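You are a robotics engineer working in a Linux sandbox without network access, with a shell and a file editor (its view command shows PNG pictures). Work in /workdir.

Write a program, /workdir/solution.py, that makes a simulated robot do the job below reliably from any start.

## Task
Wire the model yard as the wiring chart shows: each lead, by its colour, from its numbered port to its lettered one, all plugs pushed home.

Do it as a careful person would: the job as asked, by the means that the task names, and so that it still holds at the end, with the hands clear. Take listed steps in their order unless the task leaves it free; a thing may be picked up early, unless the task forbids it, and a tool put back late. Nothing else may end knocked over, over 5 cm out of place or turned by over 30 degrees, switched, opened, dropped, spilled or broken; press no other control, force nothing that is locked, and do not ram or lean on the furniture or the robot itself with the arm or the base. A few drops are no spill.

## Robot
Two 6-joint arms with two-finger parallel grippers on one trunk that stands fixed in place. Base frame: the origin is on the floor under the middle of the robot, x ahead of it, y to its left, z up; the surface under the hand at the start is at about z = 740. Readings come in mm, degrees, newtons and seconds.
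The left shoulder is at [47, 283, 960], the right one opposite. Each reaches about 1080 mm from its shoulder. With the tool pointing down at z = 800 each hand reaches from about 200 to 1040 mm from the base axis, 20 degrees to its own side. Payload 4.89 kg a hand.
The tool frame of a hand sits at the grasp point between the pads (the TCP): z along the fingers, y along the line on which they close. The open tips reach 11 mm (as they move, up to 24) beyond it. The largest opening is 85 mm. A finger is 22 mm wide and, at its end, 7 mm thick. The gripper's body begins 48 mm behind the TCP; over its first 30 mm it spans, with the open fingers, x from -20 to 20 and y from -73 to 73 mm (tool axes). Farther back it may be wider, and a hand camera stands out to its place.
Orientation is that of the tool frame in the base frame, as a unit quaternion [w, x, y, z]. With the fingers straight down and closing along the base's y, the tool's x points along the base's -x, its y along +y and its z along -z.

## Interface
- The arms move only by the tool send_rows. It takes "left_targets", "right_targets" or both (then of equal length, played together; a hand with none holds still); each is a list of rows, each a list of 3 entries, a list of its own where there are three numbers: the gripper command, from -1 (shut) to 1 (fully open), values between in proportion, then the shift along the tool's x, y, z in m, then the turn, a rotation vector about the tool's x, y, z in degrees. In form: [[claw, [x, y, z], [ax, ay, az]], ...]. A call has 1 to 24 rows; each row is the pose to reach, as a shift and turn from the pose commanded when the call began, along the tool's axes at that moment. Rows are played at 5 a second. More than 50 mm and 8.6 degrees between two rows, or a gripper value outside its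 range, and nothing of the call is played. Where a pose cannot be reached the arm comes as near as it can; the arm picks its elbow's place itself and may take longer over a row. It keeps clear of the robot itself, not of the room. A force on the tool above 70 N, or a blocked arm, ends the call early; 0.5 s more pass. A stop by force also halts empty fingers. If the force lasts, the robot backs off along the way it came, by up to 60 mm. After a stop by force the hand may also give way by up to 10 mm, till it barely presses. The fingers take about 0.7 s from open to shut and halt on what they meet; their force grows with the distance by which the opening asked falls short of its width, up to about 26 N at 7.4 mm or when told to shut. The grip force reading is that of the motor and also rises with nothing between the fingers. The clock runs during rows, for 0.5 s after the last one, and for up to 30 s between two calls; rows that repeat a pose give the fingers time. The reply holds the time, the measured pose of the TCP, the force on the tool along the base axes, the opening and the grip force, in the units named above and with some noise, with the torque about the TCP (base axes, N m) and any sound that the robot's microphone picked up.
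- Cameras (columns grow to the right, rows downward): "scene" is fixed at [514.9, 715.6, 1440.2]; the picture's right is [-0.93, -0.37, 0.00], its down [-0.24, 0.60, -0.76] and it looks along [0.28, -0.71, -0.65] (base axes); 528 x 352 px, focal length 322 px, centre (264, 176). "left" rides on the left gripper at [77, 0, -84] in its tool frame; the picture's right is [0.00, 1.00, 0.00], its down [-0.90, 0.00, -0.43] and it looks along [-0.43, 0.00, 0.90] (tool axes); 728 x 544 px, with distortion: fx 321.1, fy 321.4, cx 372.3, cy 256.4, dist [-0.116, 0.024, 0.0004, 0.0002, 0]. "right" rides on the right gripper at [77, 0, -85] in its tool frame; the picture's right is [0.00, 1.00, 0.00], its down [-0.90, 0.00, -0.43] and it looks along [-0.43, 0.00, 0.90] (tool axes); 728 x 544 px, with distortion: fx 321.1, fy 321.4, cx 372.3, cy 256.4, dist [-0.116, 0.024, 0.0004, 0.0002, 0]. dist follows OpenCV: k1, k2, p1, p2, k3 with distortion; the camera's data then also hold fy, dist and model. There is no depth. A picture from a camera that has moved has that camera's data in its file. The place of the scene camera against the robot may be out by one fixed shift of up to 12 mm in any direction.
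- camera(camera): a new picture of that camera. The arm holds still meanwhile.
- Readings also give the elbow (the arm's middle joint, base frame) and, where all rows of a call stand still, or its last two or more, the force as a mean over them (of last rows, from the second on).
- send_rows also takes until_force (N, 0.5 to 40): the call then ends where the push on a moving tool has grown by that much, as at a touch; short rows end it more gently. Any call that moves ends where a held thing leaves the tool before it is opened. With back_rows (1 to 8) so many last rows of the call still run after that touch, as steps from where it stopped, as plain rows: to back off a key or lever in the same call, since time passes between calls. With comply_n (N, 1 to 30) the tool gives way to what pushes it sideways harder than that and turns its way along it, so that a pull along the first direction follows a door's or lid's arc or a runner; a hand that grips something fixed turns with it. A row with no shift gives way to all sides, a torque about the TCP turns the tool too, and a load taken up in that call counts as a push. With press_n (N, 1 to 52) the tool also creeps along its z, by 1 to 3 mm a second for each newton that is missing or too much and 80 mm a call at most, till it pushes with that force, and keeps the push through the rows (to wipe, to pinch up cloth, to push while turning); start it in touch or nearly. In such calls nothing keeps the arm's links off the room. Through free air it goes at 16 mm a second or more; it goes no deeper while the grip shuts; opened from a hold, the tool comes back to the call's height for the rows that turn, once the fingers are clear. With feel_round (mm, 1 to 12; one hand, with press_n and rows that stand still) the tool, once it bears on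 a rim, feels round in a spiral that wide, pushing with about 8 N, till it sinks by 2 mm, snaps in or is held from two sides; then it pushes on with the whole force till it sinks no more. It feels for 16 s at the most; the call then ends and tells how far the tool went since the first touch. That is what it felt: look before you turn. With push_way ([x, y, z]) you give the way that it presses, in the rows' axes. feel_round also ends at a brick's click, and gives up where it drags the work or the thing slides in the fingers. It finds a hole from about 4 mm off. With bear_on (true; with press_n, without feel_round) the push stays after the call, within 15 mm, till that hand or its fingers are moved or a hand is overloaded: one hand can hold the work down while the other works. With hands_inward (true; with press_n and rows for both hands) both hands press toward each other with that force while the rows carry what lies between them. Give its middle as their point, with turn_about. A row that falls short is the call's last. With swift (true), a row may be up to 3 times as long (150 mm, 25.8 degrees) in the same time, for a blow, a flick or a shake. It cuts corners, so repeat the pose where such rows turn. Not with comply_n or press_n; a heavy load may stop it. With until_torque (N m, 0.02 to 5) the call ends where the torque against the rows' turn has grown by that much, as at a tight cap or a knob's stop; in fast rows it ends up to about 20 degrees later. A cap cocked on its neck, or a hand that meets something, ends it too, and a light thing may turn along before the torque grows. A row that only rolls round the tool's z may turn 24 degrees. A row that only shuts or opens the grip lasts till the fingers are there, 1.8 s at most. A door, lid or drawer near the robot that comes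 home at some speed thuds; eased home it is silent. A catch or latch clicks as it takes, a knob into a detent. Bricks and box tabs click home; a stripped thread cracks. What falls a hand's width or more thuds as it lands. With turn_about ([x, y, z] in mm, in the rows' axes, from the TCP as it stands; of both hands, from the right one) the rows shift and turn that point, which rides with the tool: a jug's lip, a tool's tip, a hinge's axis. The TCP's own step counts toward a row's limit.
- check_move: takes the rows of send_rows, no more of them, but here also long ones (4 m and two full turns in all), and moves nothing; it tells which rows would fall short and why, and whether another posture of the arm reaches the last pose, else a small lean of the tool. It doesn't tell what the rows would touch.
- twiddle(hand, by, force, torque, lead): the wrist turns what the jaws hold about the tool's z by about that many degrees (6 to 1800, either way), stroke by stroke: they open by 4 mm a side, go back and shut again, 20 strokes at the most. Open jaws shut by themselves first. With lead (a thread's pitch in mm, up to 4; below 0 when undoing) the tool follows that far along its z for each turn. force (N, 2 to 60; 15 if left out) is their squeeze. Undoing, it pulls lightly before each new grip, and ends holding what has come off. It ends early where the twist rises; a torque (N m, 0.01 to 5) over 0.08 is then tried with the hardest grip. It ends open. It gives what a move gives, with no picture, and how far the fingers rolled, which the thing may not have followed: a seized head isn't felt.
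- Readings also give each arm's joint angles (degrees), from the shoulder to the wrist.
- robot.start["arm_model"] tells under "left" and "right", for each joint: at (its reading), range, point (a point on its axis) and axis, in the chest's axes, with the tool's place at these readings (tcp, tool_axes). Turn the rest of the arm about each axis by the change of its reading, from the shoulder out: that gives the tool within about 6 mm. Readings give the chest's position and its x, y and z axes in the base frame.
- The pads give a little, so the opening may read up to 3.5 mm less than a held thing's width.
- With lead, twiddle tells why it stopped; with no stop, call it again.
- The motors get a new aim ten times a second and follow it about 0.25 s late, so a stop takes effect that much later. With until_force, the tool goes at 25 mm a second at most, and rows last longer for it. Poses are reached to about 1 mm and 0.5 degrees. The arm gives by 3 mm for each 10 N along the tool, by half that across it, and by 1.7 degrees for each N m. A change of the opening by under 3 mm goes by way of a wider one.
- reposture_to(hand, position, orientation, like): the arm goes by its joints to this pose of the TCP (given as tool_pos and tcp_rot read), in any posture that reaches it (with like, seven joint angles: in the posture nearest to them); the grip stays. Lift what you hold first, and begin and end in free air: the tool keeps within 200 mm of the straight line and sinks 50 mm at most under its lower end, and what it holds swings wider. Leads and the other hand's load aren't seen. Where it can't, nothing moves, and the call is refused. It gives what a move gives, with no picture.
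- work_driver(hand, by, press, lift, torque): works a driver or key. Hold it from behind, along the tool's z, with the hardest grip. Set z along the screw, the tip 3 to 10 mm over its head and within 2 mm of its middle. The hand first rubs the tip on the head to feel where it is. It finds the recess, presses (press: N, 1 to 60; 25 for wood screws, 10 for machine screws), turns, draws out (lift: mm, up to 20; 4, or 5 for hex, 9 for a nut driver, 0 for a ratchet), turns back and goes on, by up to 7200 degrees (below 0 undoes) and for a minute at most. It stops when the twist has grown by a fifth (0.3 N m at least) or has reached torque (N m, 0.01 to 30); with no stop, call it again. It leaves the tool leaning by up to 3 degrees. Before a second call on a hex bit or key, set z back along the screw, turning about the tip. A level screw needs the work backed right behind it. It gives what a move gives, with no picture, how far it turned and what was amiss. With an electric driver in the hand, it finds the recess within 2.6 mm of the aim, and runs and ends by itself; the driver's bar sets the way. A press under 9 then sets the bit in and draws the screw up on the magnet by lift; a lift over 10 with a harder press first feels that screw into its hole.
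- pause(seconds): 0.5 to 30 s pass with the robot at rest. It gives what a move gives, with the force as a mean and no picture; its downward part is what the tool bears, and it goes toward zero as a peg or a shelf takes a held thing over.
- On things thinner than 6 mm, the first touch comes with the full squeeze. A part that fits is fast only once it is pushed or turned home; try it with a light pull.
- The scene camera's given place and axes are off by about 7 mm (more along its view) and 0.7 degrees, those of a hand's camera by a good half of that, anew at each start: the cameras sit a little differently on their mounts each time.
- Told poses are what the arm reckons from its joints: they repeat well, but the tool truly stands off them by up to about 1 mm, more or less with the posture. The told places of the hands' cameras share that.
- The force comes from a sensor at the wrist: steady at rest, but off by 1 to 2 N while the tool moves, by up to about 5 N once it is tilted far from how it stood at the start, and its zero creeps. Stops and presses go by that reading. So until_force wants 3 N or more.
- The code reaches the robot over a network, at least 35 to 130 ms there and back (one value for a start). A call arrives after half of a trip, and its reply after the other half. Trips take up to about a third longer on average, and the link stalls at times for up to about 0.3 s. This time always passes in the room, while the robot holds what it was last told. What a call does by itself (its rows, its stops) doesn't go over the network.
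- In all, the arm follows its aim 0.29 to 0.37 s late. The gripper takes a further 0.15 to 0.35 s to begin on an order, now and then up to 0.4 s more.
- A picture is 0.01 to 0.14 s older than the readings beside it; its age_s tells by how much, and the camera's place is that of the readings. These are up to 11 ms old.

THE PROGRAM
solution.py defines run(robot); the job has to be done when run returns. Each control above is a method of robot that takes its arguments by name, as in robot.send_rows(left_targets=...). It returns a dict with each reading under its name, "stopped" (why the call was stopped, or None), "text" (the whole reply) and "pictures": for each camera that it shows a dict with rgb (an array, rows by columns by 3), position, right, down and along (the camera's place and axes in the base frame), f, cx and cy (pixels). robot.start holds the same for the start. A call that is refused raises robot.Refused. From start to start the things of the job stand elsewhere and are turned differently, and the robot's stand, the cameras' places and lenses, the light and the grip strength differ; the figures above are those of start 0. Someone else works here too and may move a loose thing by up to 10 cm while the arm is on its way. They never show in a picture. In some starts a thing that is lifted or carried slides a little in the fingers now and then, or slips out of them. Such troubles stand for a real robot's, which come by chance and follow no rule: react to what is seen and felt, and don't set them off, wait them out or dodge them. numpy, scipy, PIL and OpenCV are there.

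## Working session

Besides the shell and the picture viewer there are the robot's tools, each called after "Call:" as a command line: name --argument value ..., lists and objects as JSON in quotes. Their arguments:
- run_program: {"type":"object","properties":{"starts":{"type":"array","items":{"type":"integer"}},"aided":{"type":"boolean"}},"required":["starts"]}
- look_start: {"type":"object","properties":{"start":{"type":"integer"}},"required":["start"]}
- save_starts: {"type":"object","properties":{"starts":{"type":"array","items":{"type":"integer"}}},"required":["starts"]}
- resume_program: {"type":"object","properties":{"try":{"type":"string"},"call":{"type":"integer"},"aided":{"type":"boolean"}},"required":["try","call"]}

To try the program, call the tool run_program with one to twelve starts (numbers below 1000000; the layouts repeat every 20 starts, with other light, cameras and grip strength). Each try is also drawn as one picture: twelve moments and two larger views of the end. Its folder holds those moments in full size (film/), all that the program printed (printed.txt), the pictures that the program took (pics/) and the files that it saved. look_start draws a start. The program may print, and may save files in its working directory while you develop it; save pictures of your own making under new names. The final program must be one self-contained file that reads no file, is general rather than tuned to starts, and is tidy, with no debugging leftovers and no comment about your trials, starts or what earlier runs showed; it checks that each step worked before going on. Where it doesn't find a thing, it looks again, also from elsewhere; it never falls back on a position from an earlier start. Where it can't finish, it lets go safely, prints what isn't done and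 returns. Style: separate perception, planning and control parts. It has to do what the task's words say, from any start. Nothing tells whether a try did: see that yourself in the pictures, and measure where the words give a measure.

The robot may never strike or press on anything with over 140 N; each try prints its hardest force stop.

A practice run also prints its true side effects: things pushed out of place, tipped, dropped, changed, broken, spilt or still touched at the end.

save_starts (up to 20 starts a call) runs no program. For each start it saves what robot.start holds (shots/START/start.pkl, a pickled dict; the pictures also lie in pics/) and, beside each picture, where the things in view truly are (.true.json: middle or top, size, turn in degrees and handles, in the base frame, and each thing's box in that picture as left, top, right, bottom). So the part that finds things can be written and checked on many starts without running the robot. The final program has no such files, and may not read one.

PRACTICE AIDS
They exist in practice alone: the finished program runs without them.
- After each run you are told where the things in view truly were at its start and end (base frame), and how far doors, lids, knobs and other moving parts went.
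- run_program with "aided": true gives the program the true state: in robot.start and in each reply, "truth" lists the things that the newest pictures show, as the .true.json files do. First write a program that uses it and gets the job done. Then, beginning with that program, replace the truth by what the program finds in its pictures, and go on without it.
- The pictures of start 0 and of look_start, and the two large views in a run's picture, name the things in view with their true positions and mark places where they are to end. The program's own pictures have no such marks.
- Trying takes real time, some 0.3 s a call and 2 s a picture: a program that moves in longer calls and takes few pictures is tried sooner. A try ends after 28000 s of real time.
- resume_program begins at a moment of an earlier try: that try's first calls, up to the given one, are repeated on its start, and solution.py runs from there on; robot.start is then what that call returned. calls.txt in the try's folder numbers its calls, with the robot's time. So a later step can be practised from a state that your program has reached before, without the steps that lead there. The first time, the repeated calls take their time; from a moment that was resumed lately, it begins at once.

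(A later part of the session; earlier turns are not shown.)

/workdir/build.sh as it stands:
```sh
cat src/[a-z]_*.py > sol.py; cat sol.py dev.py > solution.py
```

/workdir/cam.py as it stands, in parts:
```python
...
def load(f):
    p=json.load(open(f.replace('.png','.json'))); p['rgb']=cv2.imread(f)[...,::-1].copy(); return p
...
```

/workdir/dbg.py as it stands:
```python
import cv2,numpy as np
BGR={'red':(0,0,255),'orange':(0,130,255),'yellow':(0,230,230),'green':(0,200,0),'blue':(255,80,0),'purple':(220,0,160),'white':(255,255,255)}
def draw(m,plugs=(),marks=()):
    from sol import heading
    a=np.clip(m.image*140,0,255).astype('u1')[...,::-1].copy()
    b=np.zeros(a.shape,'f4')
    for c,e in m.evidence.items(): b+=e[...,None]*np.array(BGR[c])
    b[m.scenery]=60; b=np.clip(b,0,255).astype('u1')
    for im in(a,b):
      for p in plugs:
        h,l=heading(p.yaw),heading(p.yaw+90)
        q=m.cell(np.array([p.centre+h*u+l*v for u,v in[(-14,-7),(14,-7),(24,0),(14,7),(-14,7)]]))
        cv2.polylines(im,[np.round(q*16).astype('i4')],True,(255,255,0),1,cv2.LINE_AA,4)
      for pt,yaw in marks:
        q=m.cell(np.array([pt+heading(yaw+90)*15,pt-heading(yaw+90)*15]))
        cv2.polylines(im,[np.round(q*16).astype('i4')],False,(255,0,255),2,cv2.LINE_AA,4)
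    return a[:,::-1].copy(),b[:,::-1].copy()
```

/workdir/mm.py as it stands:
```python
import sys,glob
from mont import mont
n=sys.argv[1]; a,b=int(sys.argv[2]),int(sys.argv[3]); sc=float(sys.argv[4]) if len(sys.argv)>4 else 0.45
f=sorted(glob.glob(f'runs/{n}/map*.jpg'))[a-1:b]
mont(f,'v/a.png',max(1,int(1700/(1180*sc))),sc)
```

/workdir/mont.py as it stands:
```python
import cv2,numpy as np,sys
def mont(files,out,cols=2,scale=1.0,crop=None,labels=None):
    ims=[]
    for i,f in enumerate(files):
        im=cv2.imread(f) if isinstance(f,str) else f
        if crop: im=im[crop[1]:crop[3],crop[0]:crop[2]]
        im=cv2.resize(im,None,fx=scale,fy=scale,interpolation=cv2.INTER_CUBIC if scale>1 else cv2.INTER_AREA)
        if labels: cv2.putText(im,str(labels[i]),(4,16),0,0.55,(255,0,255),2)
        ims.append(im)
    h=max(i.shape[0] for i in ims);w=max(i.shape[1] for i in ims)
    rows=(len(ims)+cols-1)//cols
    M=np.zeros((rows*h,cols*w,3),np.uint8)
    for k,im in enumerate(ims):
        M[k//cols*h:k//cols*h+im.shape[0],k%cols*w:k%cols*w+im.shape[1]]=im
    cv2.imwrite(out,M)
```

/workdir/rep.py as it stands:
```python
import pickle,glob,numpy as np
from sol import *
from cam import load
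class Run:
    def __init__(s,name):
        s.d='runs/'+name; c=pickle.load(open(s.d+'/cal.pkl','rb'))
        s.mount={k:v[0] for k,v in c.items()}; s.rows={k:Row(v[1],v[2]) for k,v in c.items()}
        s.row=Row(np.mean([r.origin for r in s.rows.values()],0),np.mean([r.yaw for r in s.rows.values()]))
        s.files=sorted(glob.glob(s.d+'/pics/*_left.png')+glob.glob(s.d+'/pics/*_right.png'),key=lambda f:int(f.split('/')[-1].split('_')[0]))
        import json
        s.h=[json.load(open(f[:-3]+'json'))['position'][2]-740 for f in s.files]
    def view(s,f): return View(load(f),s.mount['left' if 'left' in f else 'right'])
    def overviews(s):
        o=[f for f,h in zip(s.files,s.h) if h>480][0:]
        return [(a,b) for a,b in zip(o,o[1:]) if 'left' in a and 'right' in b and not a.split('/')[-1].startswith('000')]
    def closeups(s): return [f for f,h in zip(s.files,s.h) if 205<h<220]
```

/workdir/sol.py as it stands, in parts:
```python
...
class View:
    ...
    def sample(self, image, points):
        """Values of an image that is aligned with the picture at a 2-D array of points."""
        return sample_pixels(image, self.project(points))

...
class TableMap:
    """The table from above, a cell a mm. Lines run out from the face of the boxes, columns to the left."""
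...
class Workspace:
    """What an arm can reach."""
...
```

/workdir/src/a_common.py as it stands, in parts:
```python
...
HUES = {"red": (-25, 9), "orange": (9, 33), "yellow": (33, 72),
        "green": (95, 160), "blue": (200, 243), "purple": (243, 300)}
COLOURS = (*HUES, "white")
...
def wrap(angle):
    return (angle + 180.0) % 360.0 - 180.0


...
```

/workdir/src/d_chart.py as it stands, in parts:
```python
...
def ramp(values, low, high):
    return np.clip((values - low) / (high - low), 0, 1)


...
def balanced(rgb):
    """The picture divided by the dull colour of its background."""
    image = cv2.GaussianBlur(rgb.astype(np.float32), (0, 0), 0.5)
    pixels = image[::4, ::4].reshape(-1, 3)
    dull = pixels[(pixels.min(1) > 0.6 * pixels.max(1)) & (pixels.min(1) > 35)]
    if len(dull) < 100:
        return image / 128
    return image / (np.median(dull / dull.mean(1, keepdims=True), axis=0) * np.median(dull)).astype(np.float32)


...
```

View /workdir/v/a.png

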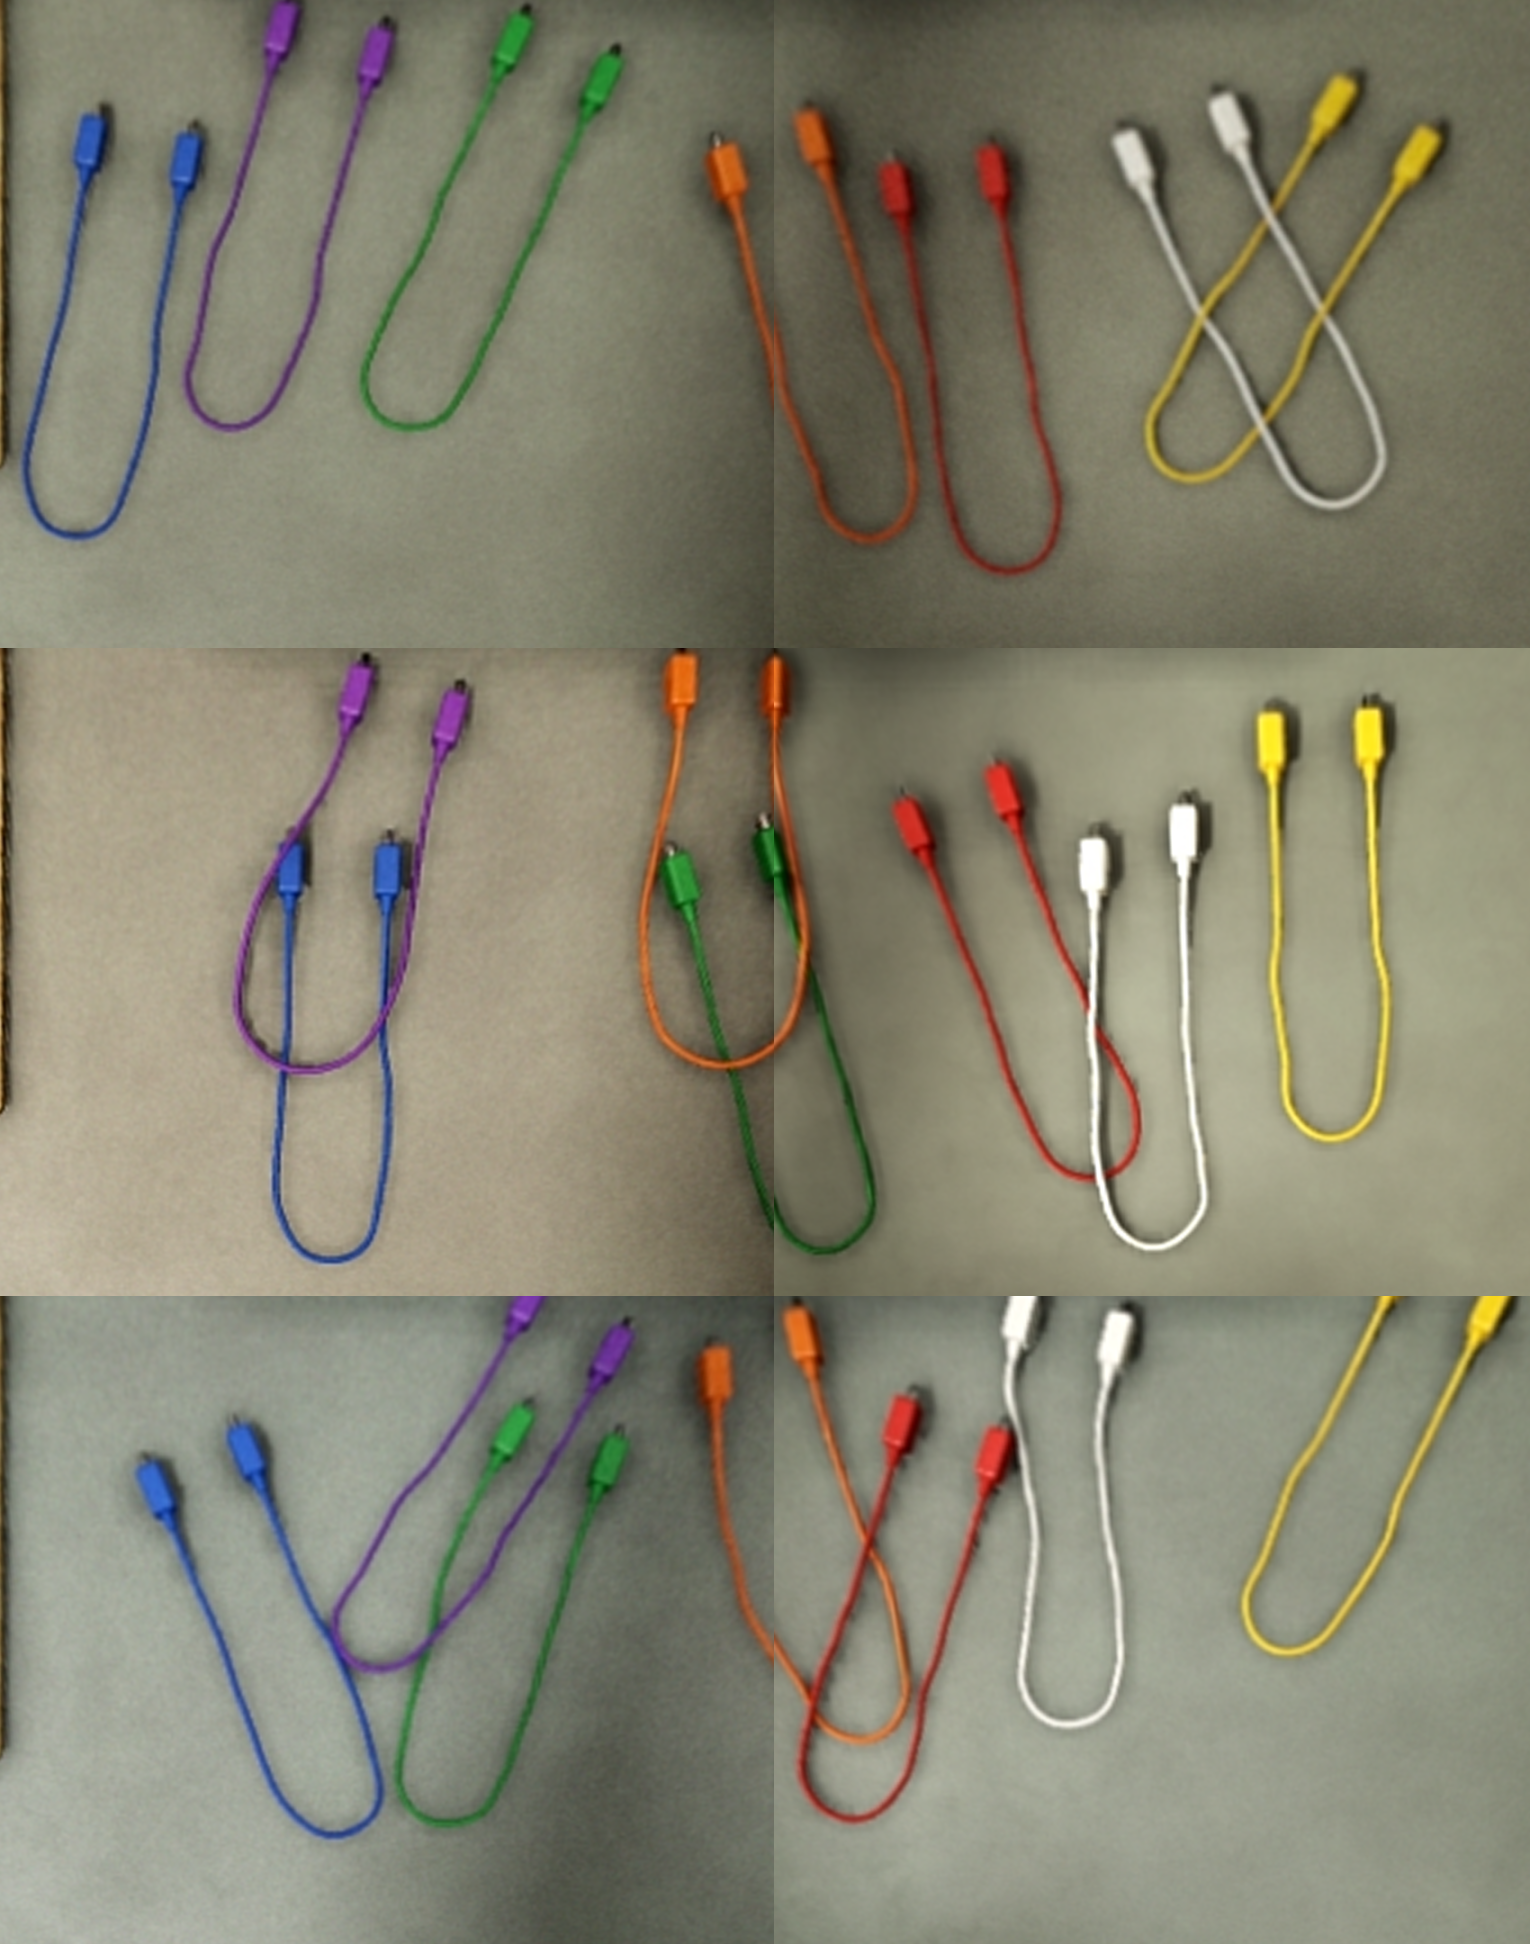

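View /workdir/v/b.png

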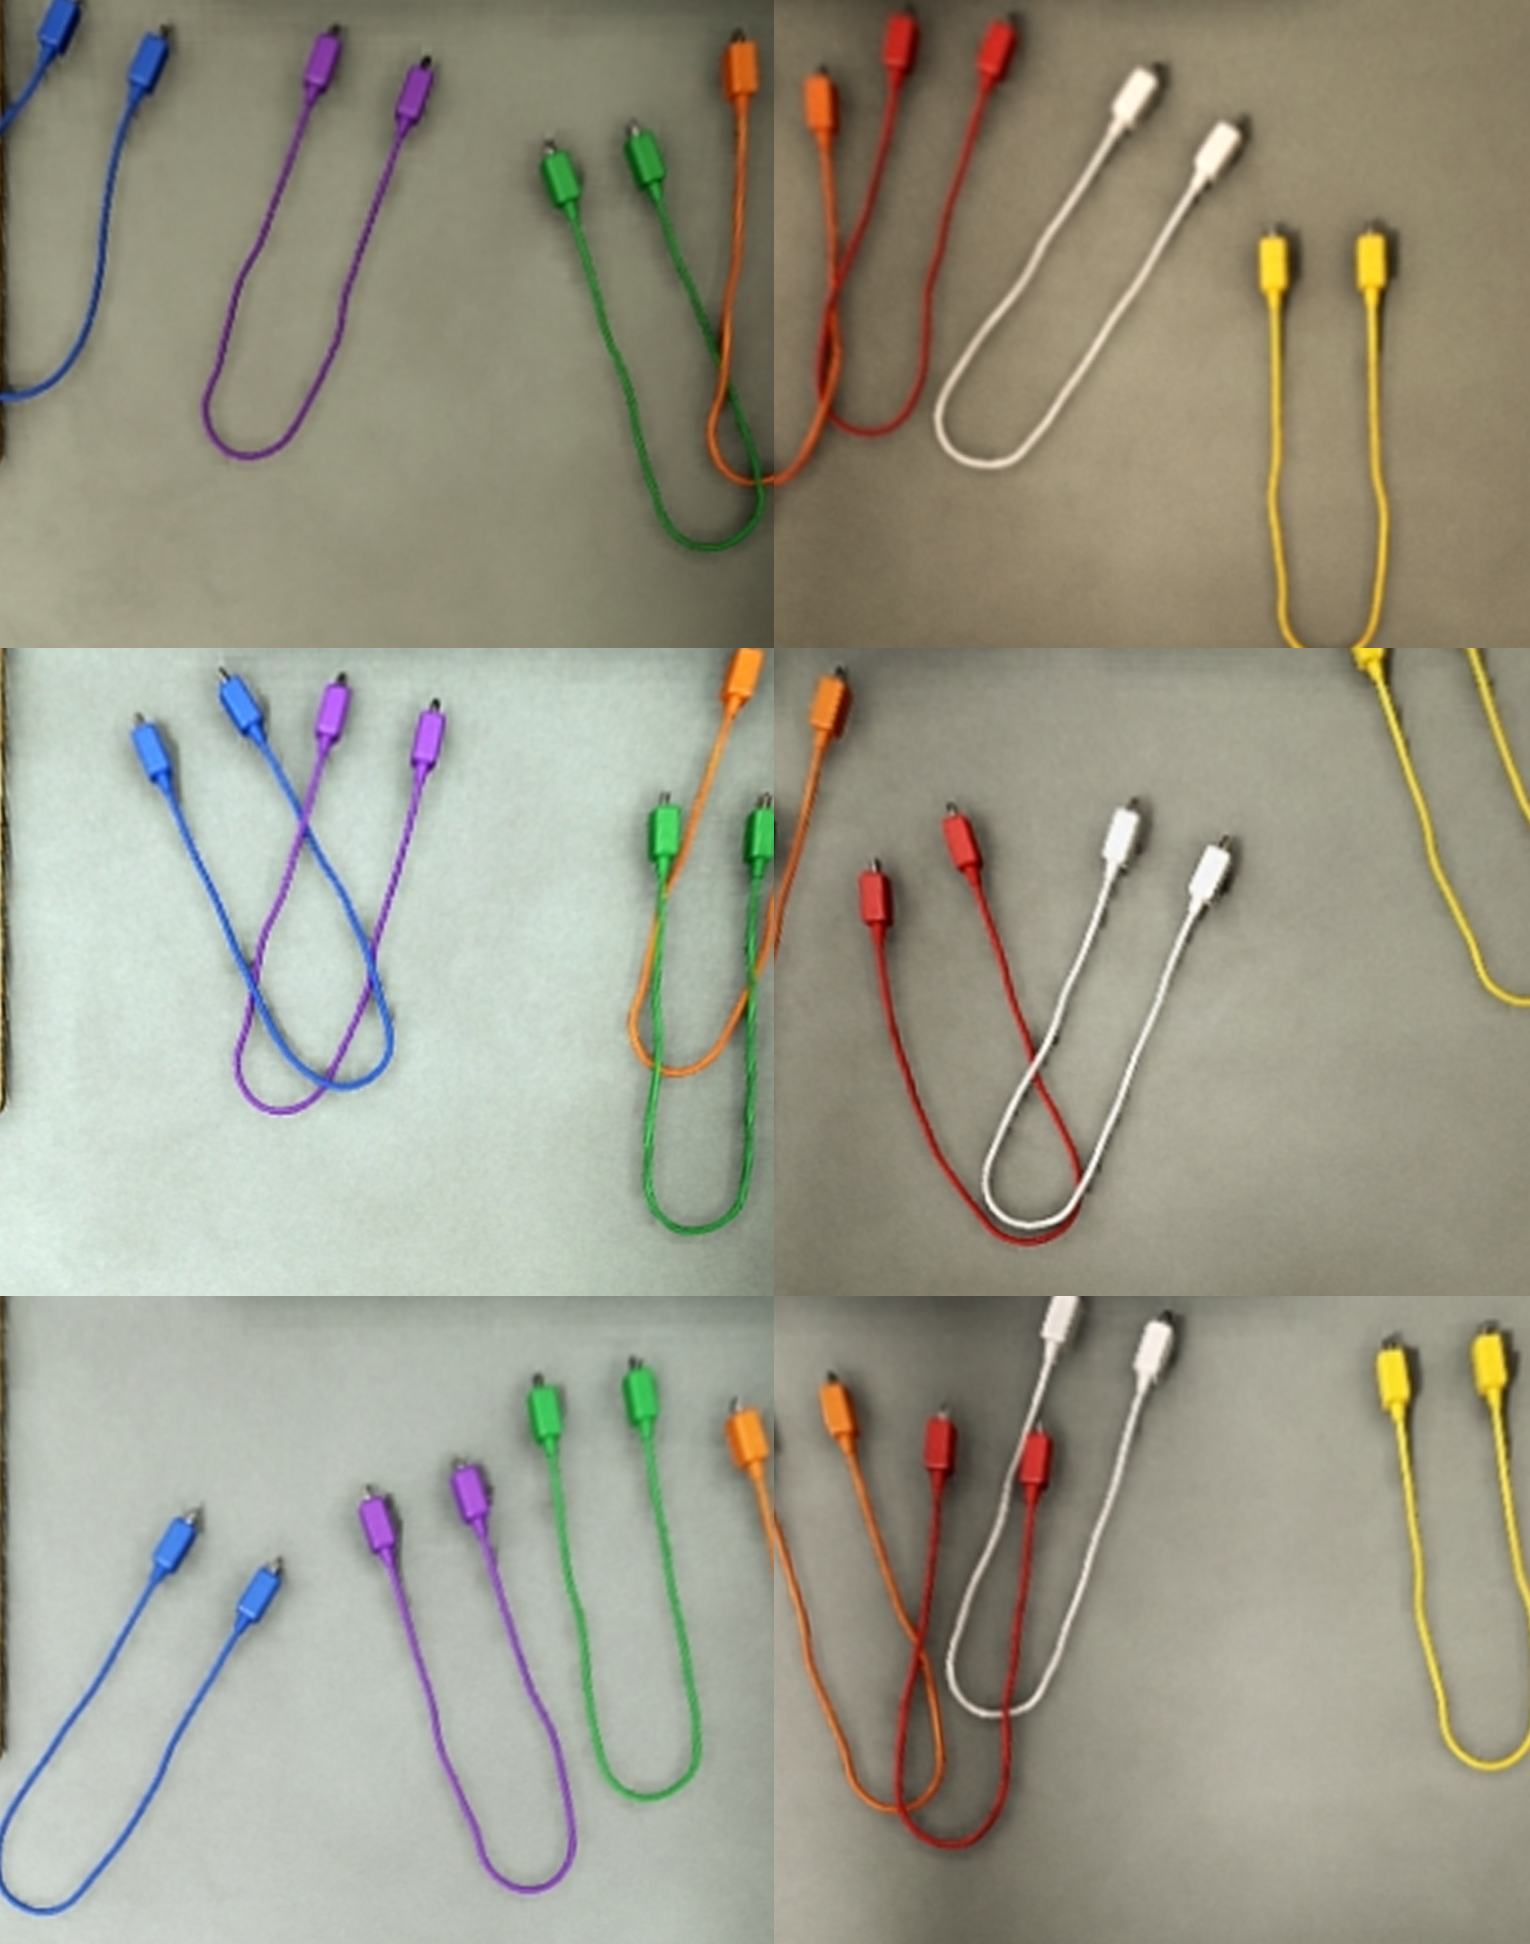

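```bash
cd /workdir && cat > t.py <<'E'
from rep import *
for n in (60,61,62,65,77,79):
    r=Run(f'007_start{n}'); a,b=r.overviews()[0]
    m=TableMap([r.view(a),r.view(b)],r.row)
    for th in (0.5,):
        o={}
        for c in COLOURS:
            l,k=ndimage.label(m.evidence[c]>th,np.ones((3,3)))
            s=np.bincount(l.ravel())[1:]
            o[c]=sorted(s[s>25].tolist(),reverse=True)
        print(n,th,o)
st=pickle.load(open('shots/0/start.pkl','rb'));print(Workspace(st,'left').shoulders)
E
python t.py; python mm.py 007_start77 13 22 0.47
```

```text
60 0.5 {'red': [3583], 'orange': [4099], 'yellow': [1556, 1489, 861], 'green': [3133], 'blue': [3351], 'purple': [3280], 'white': [1047, 853, 722, 561]}
61 0.5 {'red': [1647, 1092, 510], 'orange': [3685], 'yellow': [3851], 'green': [1548, 976, 431], 'blue': [1406, 858, 727], 'purple': [3253], 'white': [2251, 387]}
62 0.5 {'red': [3546, 38], 'orange': [1763, 1134, 947], 'yellow': [3852], 'green': [2108, 980], 'blue': [3299], 'purple': [3327], 'white': [1695, 539, 263, 155]}
65 0.5 {'red': [2018, 1603], 'orange': [2006, 1109, 865], 'yellow': [3931], 'green': [1953, 1060, 266], 'blue': [1610, 684], 'purple': [3263], 'white': [2671, 443]}
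77 0.5 {'red': [1754, 1069, 347], 'orange': [1472, 1135, 386, 374], 'yellow': [4100, 105, 52, 31, 29], 'green': [3136], 'blue': [2475, 792], 'purple': [1190, 996, 518, 303], 'white': [2024, 219]}
79 0.5 {'red': [3528], 'orange': [2068, 1249, 606, 209, 125], 'yellow': [3920, 802, 252], 'green': [3421], 'blue': [3173], 'purple': [3250], 'white': [1207, 1093, 506, 88]}
{'left': array([ 60.2, 419.9, 959.9]), 'right': array([  60.2, -420.1,  959.9])}
```

View /workdir/v/a.png

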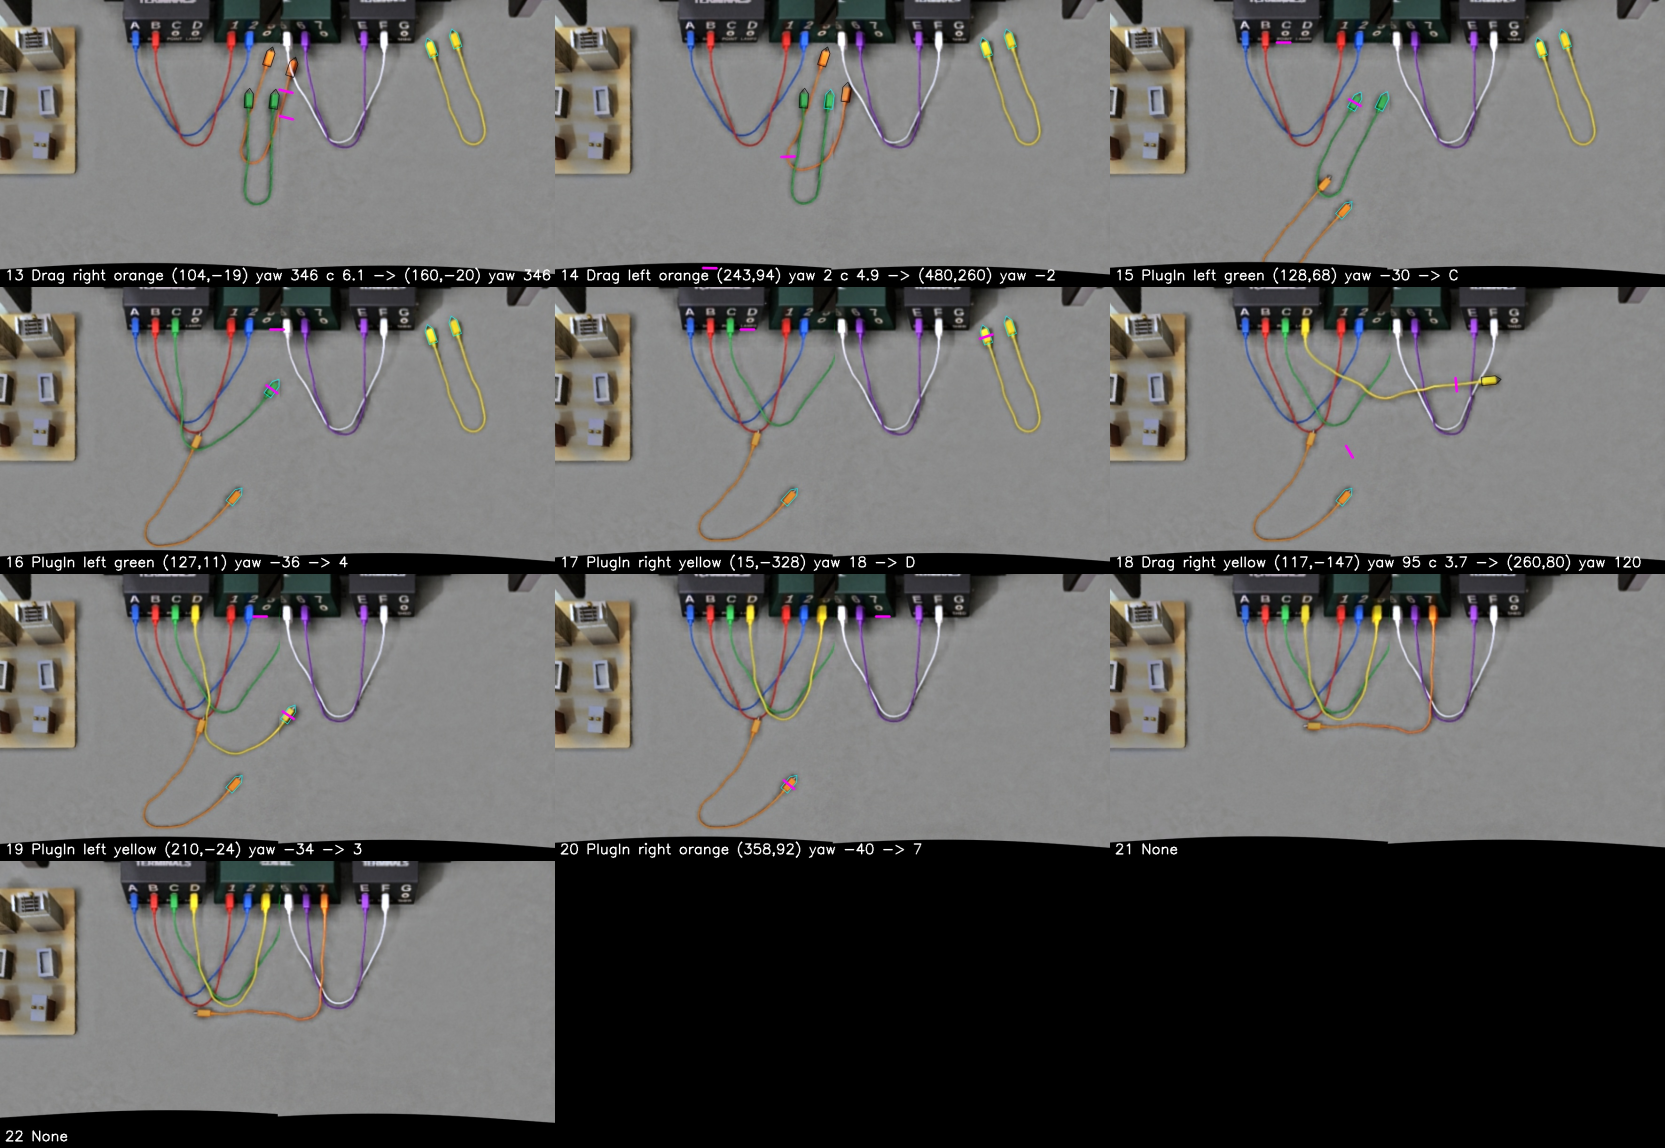

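```bash
cd /workdir && cat > t.py <<'E'
from rep import *
from mont import mont
ims=[]
for n in [f'007_start{k}' for k in (60,61,62,65,77,79)]+[f'006_start{k}' for k in (41,42,57,59)]:
    r=Run(n); ov=r.overviews()
    for k in (0,1):
        H=[];V=[]
        for pair in ov[::3]:
            m=TableMap([r.view(pair[k])],r.row,alongs=(-400,400))
            h,s,v=cv2.split(cv2.cvtColor(m.image,cv2.COLOR_RGB2HSV))
            vivid=sum(m.evidence[c] for c in HUES)>0.8
            H.append(wrap(h[vivid]-90)+90)
        H=np.concatenate(H)
        hist=np.histogram(H,np.arange(-30,81,1))[0].astype(float)
        im=np.full((70,111*7,3),255,'u1')
        for i,c in enumerate(hist): cv2.rectangle(im,(i*7,69),(i*7+6,69-int(65*np.sqrt(c/hist.max()))),(90,90,90),-1)
        for x in (-25,9,33,72): cv2.line(im,((x+30)*7,0),((x+30)*7,70),(0,0,255),1)
        cv2.putText(im,n[-2:]+' '+'LR'[k],(2,14),0,0.5,(255,0,0),1); ims.append(im)
mont(ims,'v/a.png',2,1.0)
E
python t.py
```

```text
(no output)
```

View /workdir/v/a.png

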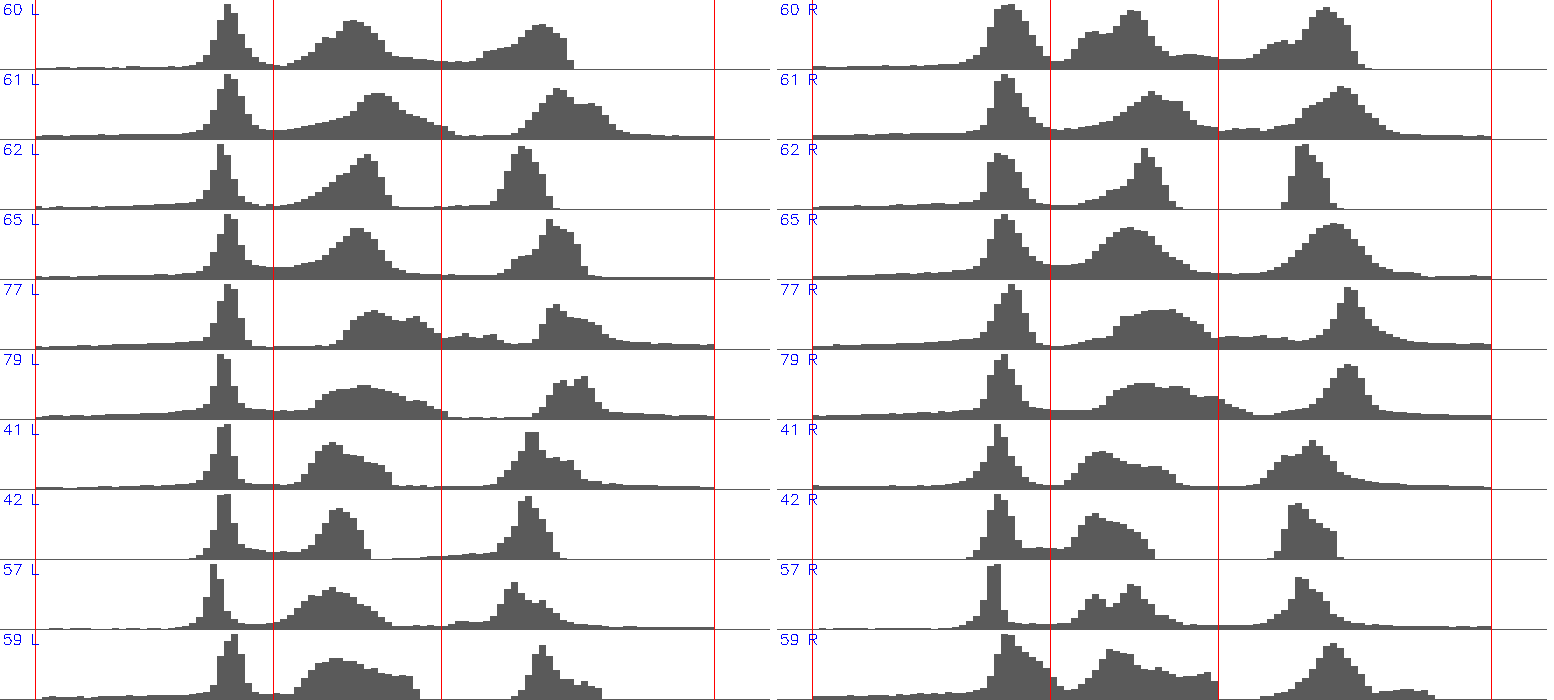

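```bash
cd /workdir && cat > t.py <<'E'
from rep import *
from mont import mont
ims=[]
for n in [f'007_start{k}' for k in (60,61,62,65,77,79)]+[f'006_start{k}' for k in (41,42,57,59)]:
    r=Run(n); ov=r.overviews()
    for k in (0,1):
        H=[];V=[]
        for pair in ov[::3]:
            v=r.view(pair[k]); m=TableMap([v],r.row,alongs=(-400,400))
            h,s,_=cv2.split(cv2.cvtColor(m.image,cv2.COLOR_RGB2HSV))
            raw=v.sample(v.rgb,m.grid)
            vivid=sum(m.evidence[c] for c in HUES)>0.8
            H.append(wrap(h[vivid]-90)+90);V.append(raw[...,0][vivid])
        H=np.concatenate(H);V=np.concatenate(V)
        hist=np.histogram2d(V,H,[np.arange(60,260,4),np.arange(-10,71,1)])[0][::-1]
        im=(255-255*np.clip(np.log1p(hist)/np.log1p(hist.max()),0,1)).astype('u1')
        im=cv2.cvtColor(cv2.resize(im,None,fx=4,fy=4,interpolation=cv2.INTER_NEAREST),cv2.COLOR_GRAY2BGR)
        for x in (9,33): cv2.line(im,((x+10)*4,0),((x+10)*4,300),(0,0,255),1)
        cv2.putText(im,n[-2:]+' '+'LR'[k],(2,14),0,0.5,(255,0,0),1); cv2.rectangle(im,(0,0),(319,195),(0,0,0),1); ims.append(im)
mont(ims,'v/a.png',4,1.0)
E
python t.py
```

```text
(no output)
```

View /workdir/v/a.png

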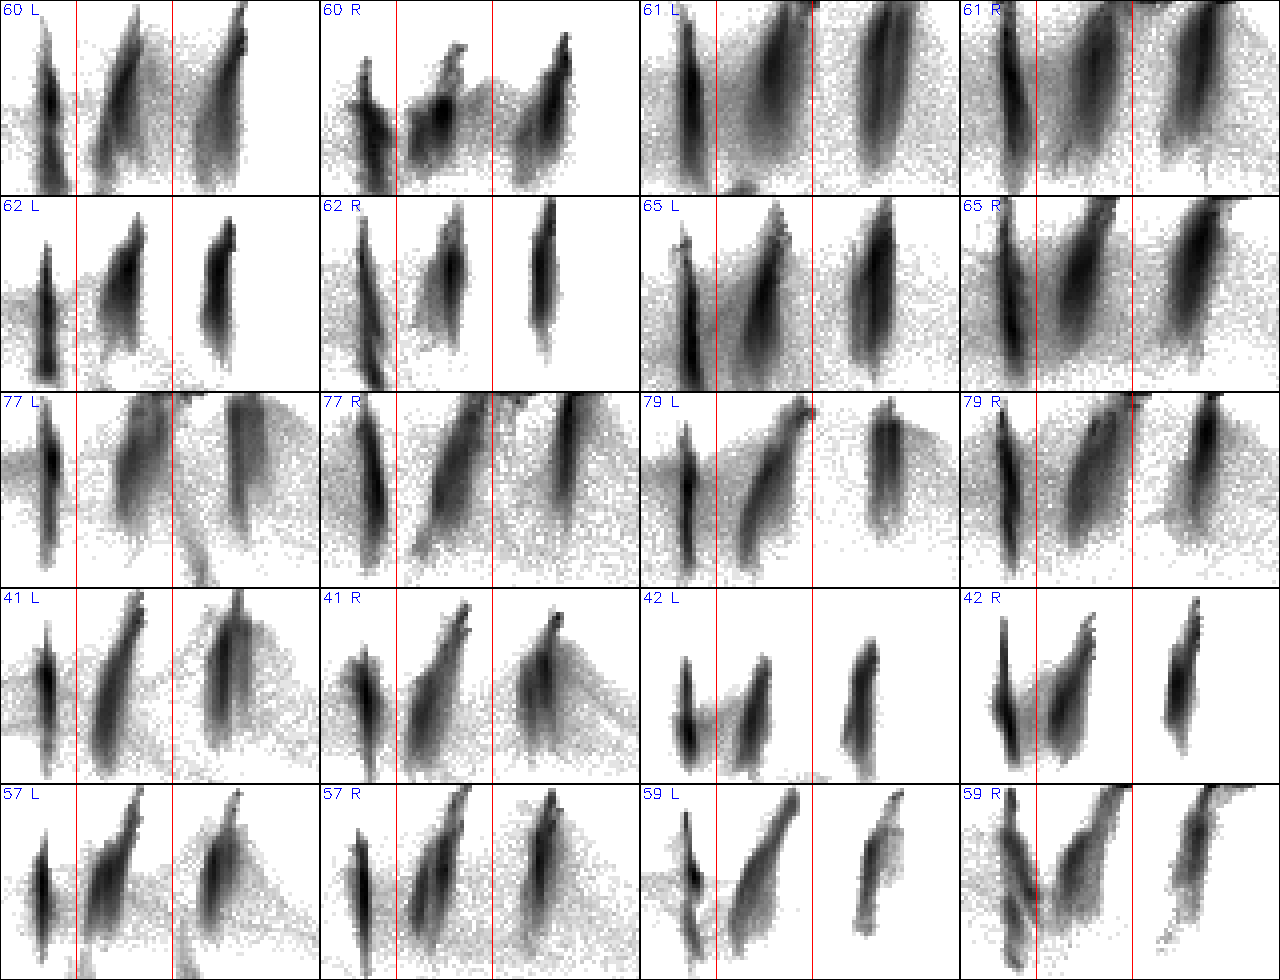

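```bash
cd /workdir && python - <<'E'
p='src/d_chart.py'; s=open(p).read()
s=s.replace('''    """The picture divided by the dull colour of its background."""
    image = cv2.GaussianBlur(rgb.astype(np.float32), (0, 0), 0.5)
''','''    """The picture, its squeezed highlights stretched, divided by the dull colour of its background."""
    image = rgb.astype(np.float32)
    image = cv2.GaussianBlur(image * (1 + 0.2 * ramp(image, 150, 255) ** 2 + 0.15 * ramp(image, 244, 255)), (0, 0), 0.5)
''')
open(p,'w').write(s)
E
sh build.sh; python t.py; cat > t2.py <<'E'
from rep import *
from mont import mont
from dbg import draw
ims=[]
for n in [f'007_start{k}' for k in (60,61,62,65,77,79)]:
    r=Run(n); a,b=r.overviews()[0]
    m=TableMap([r.view(a),r.view(b)],r.row,outs=(-20,400),alongs=(-480,480))
    ims.append(draw(m)[1])
mont(ims,'v/b.png',2,0.85)
E
python t2.py
```

```text
(no output)
```

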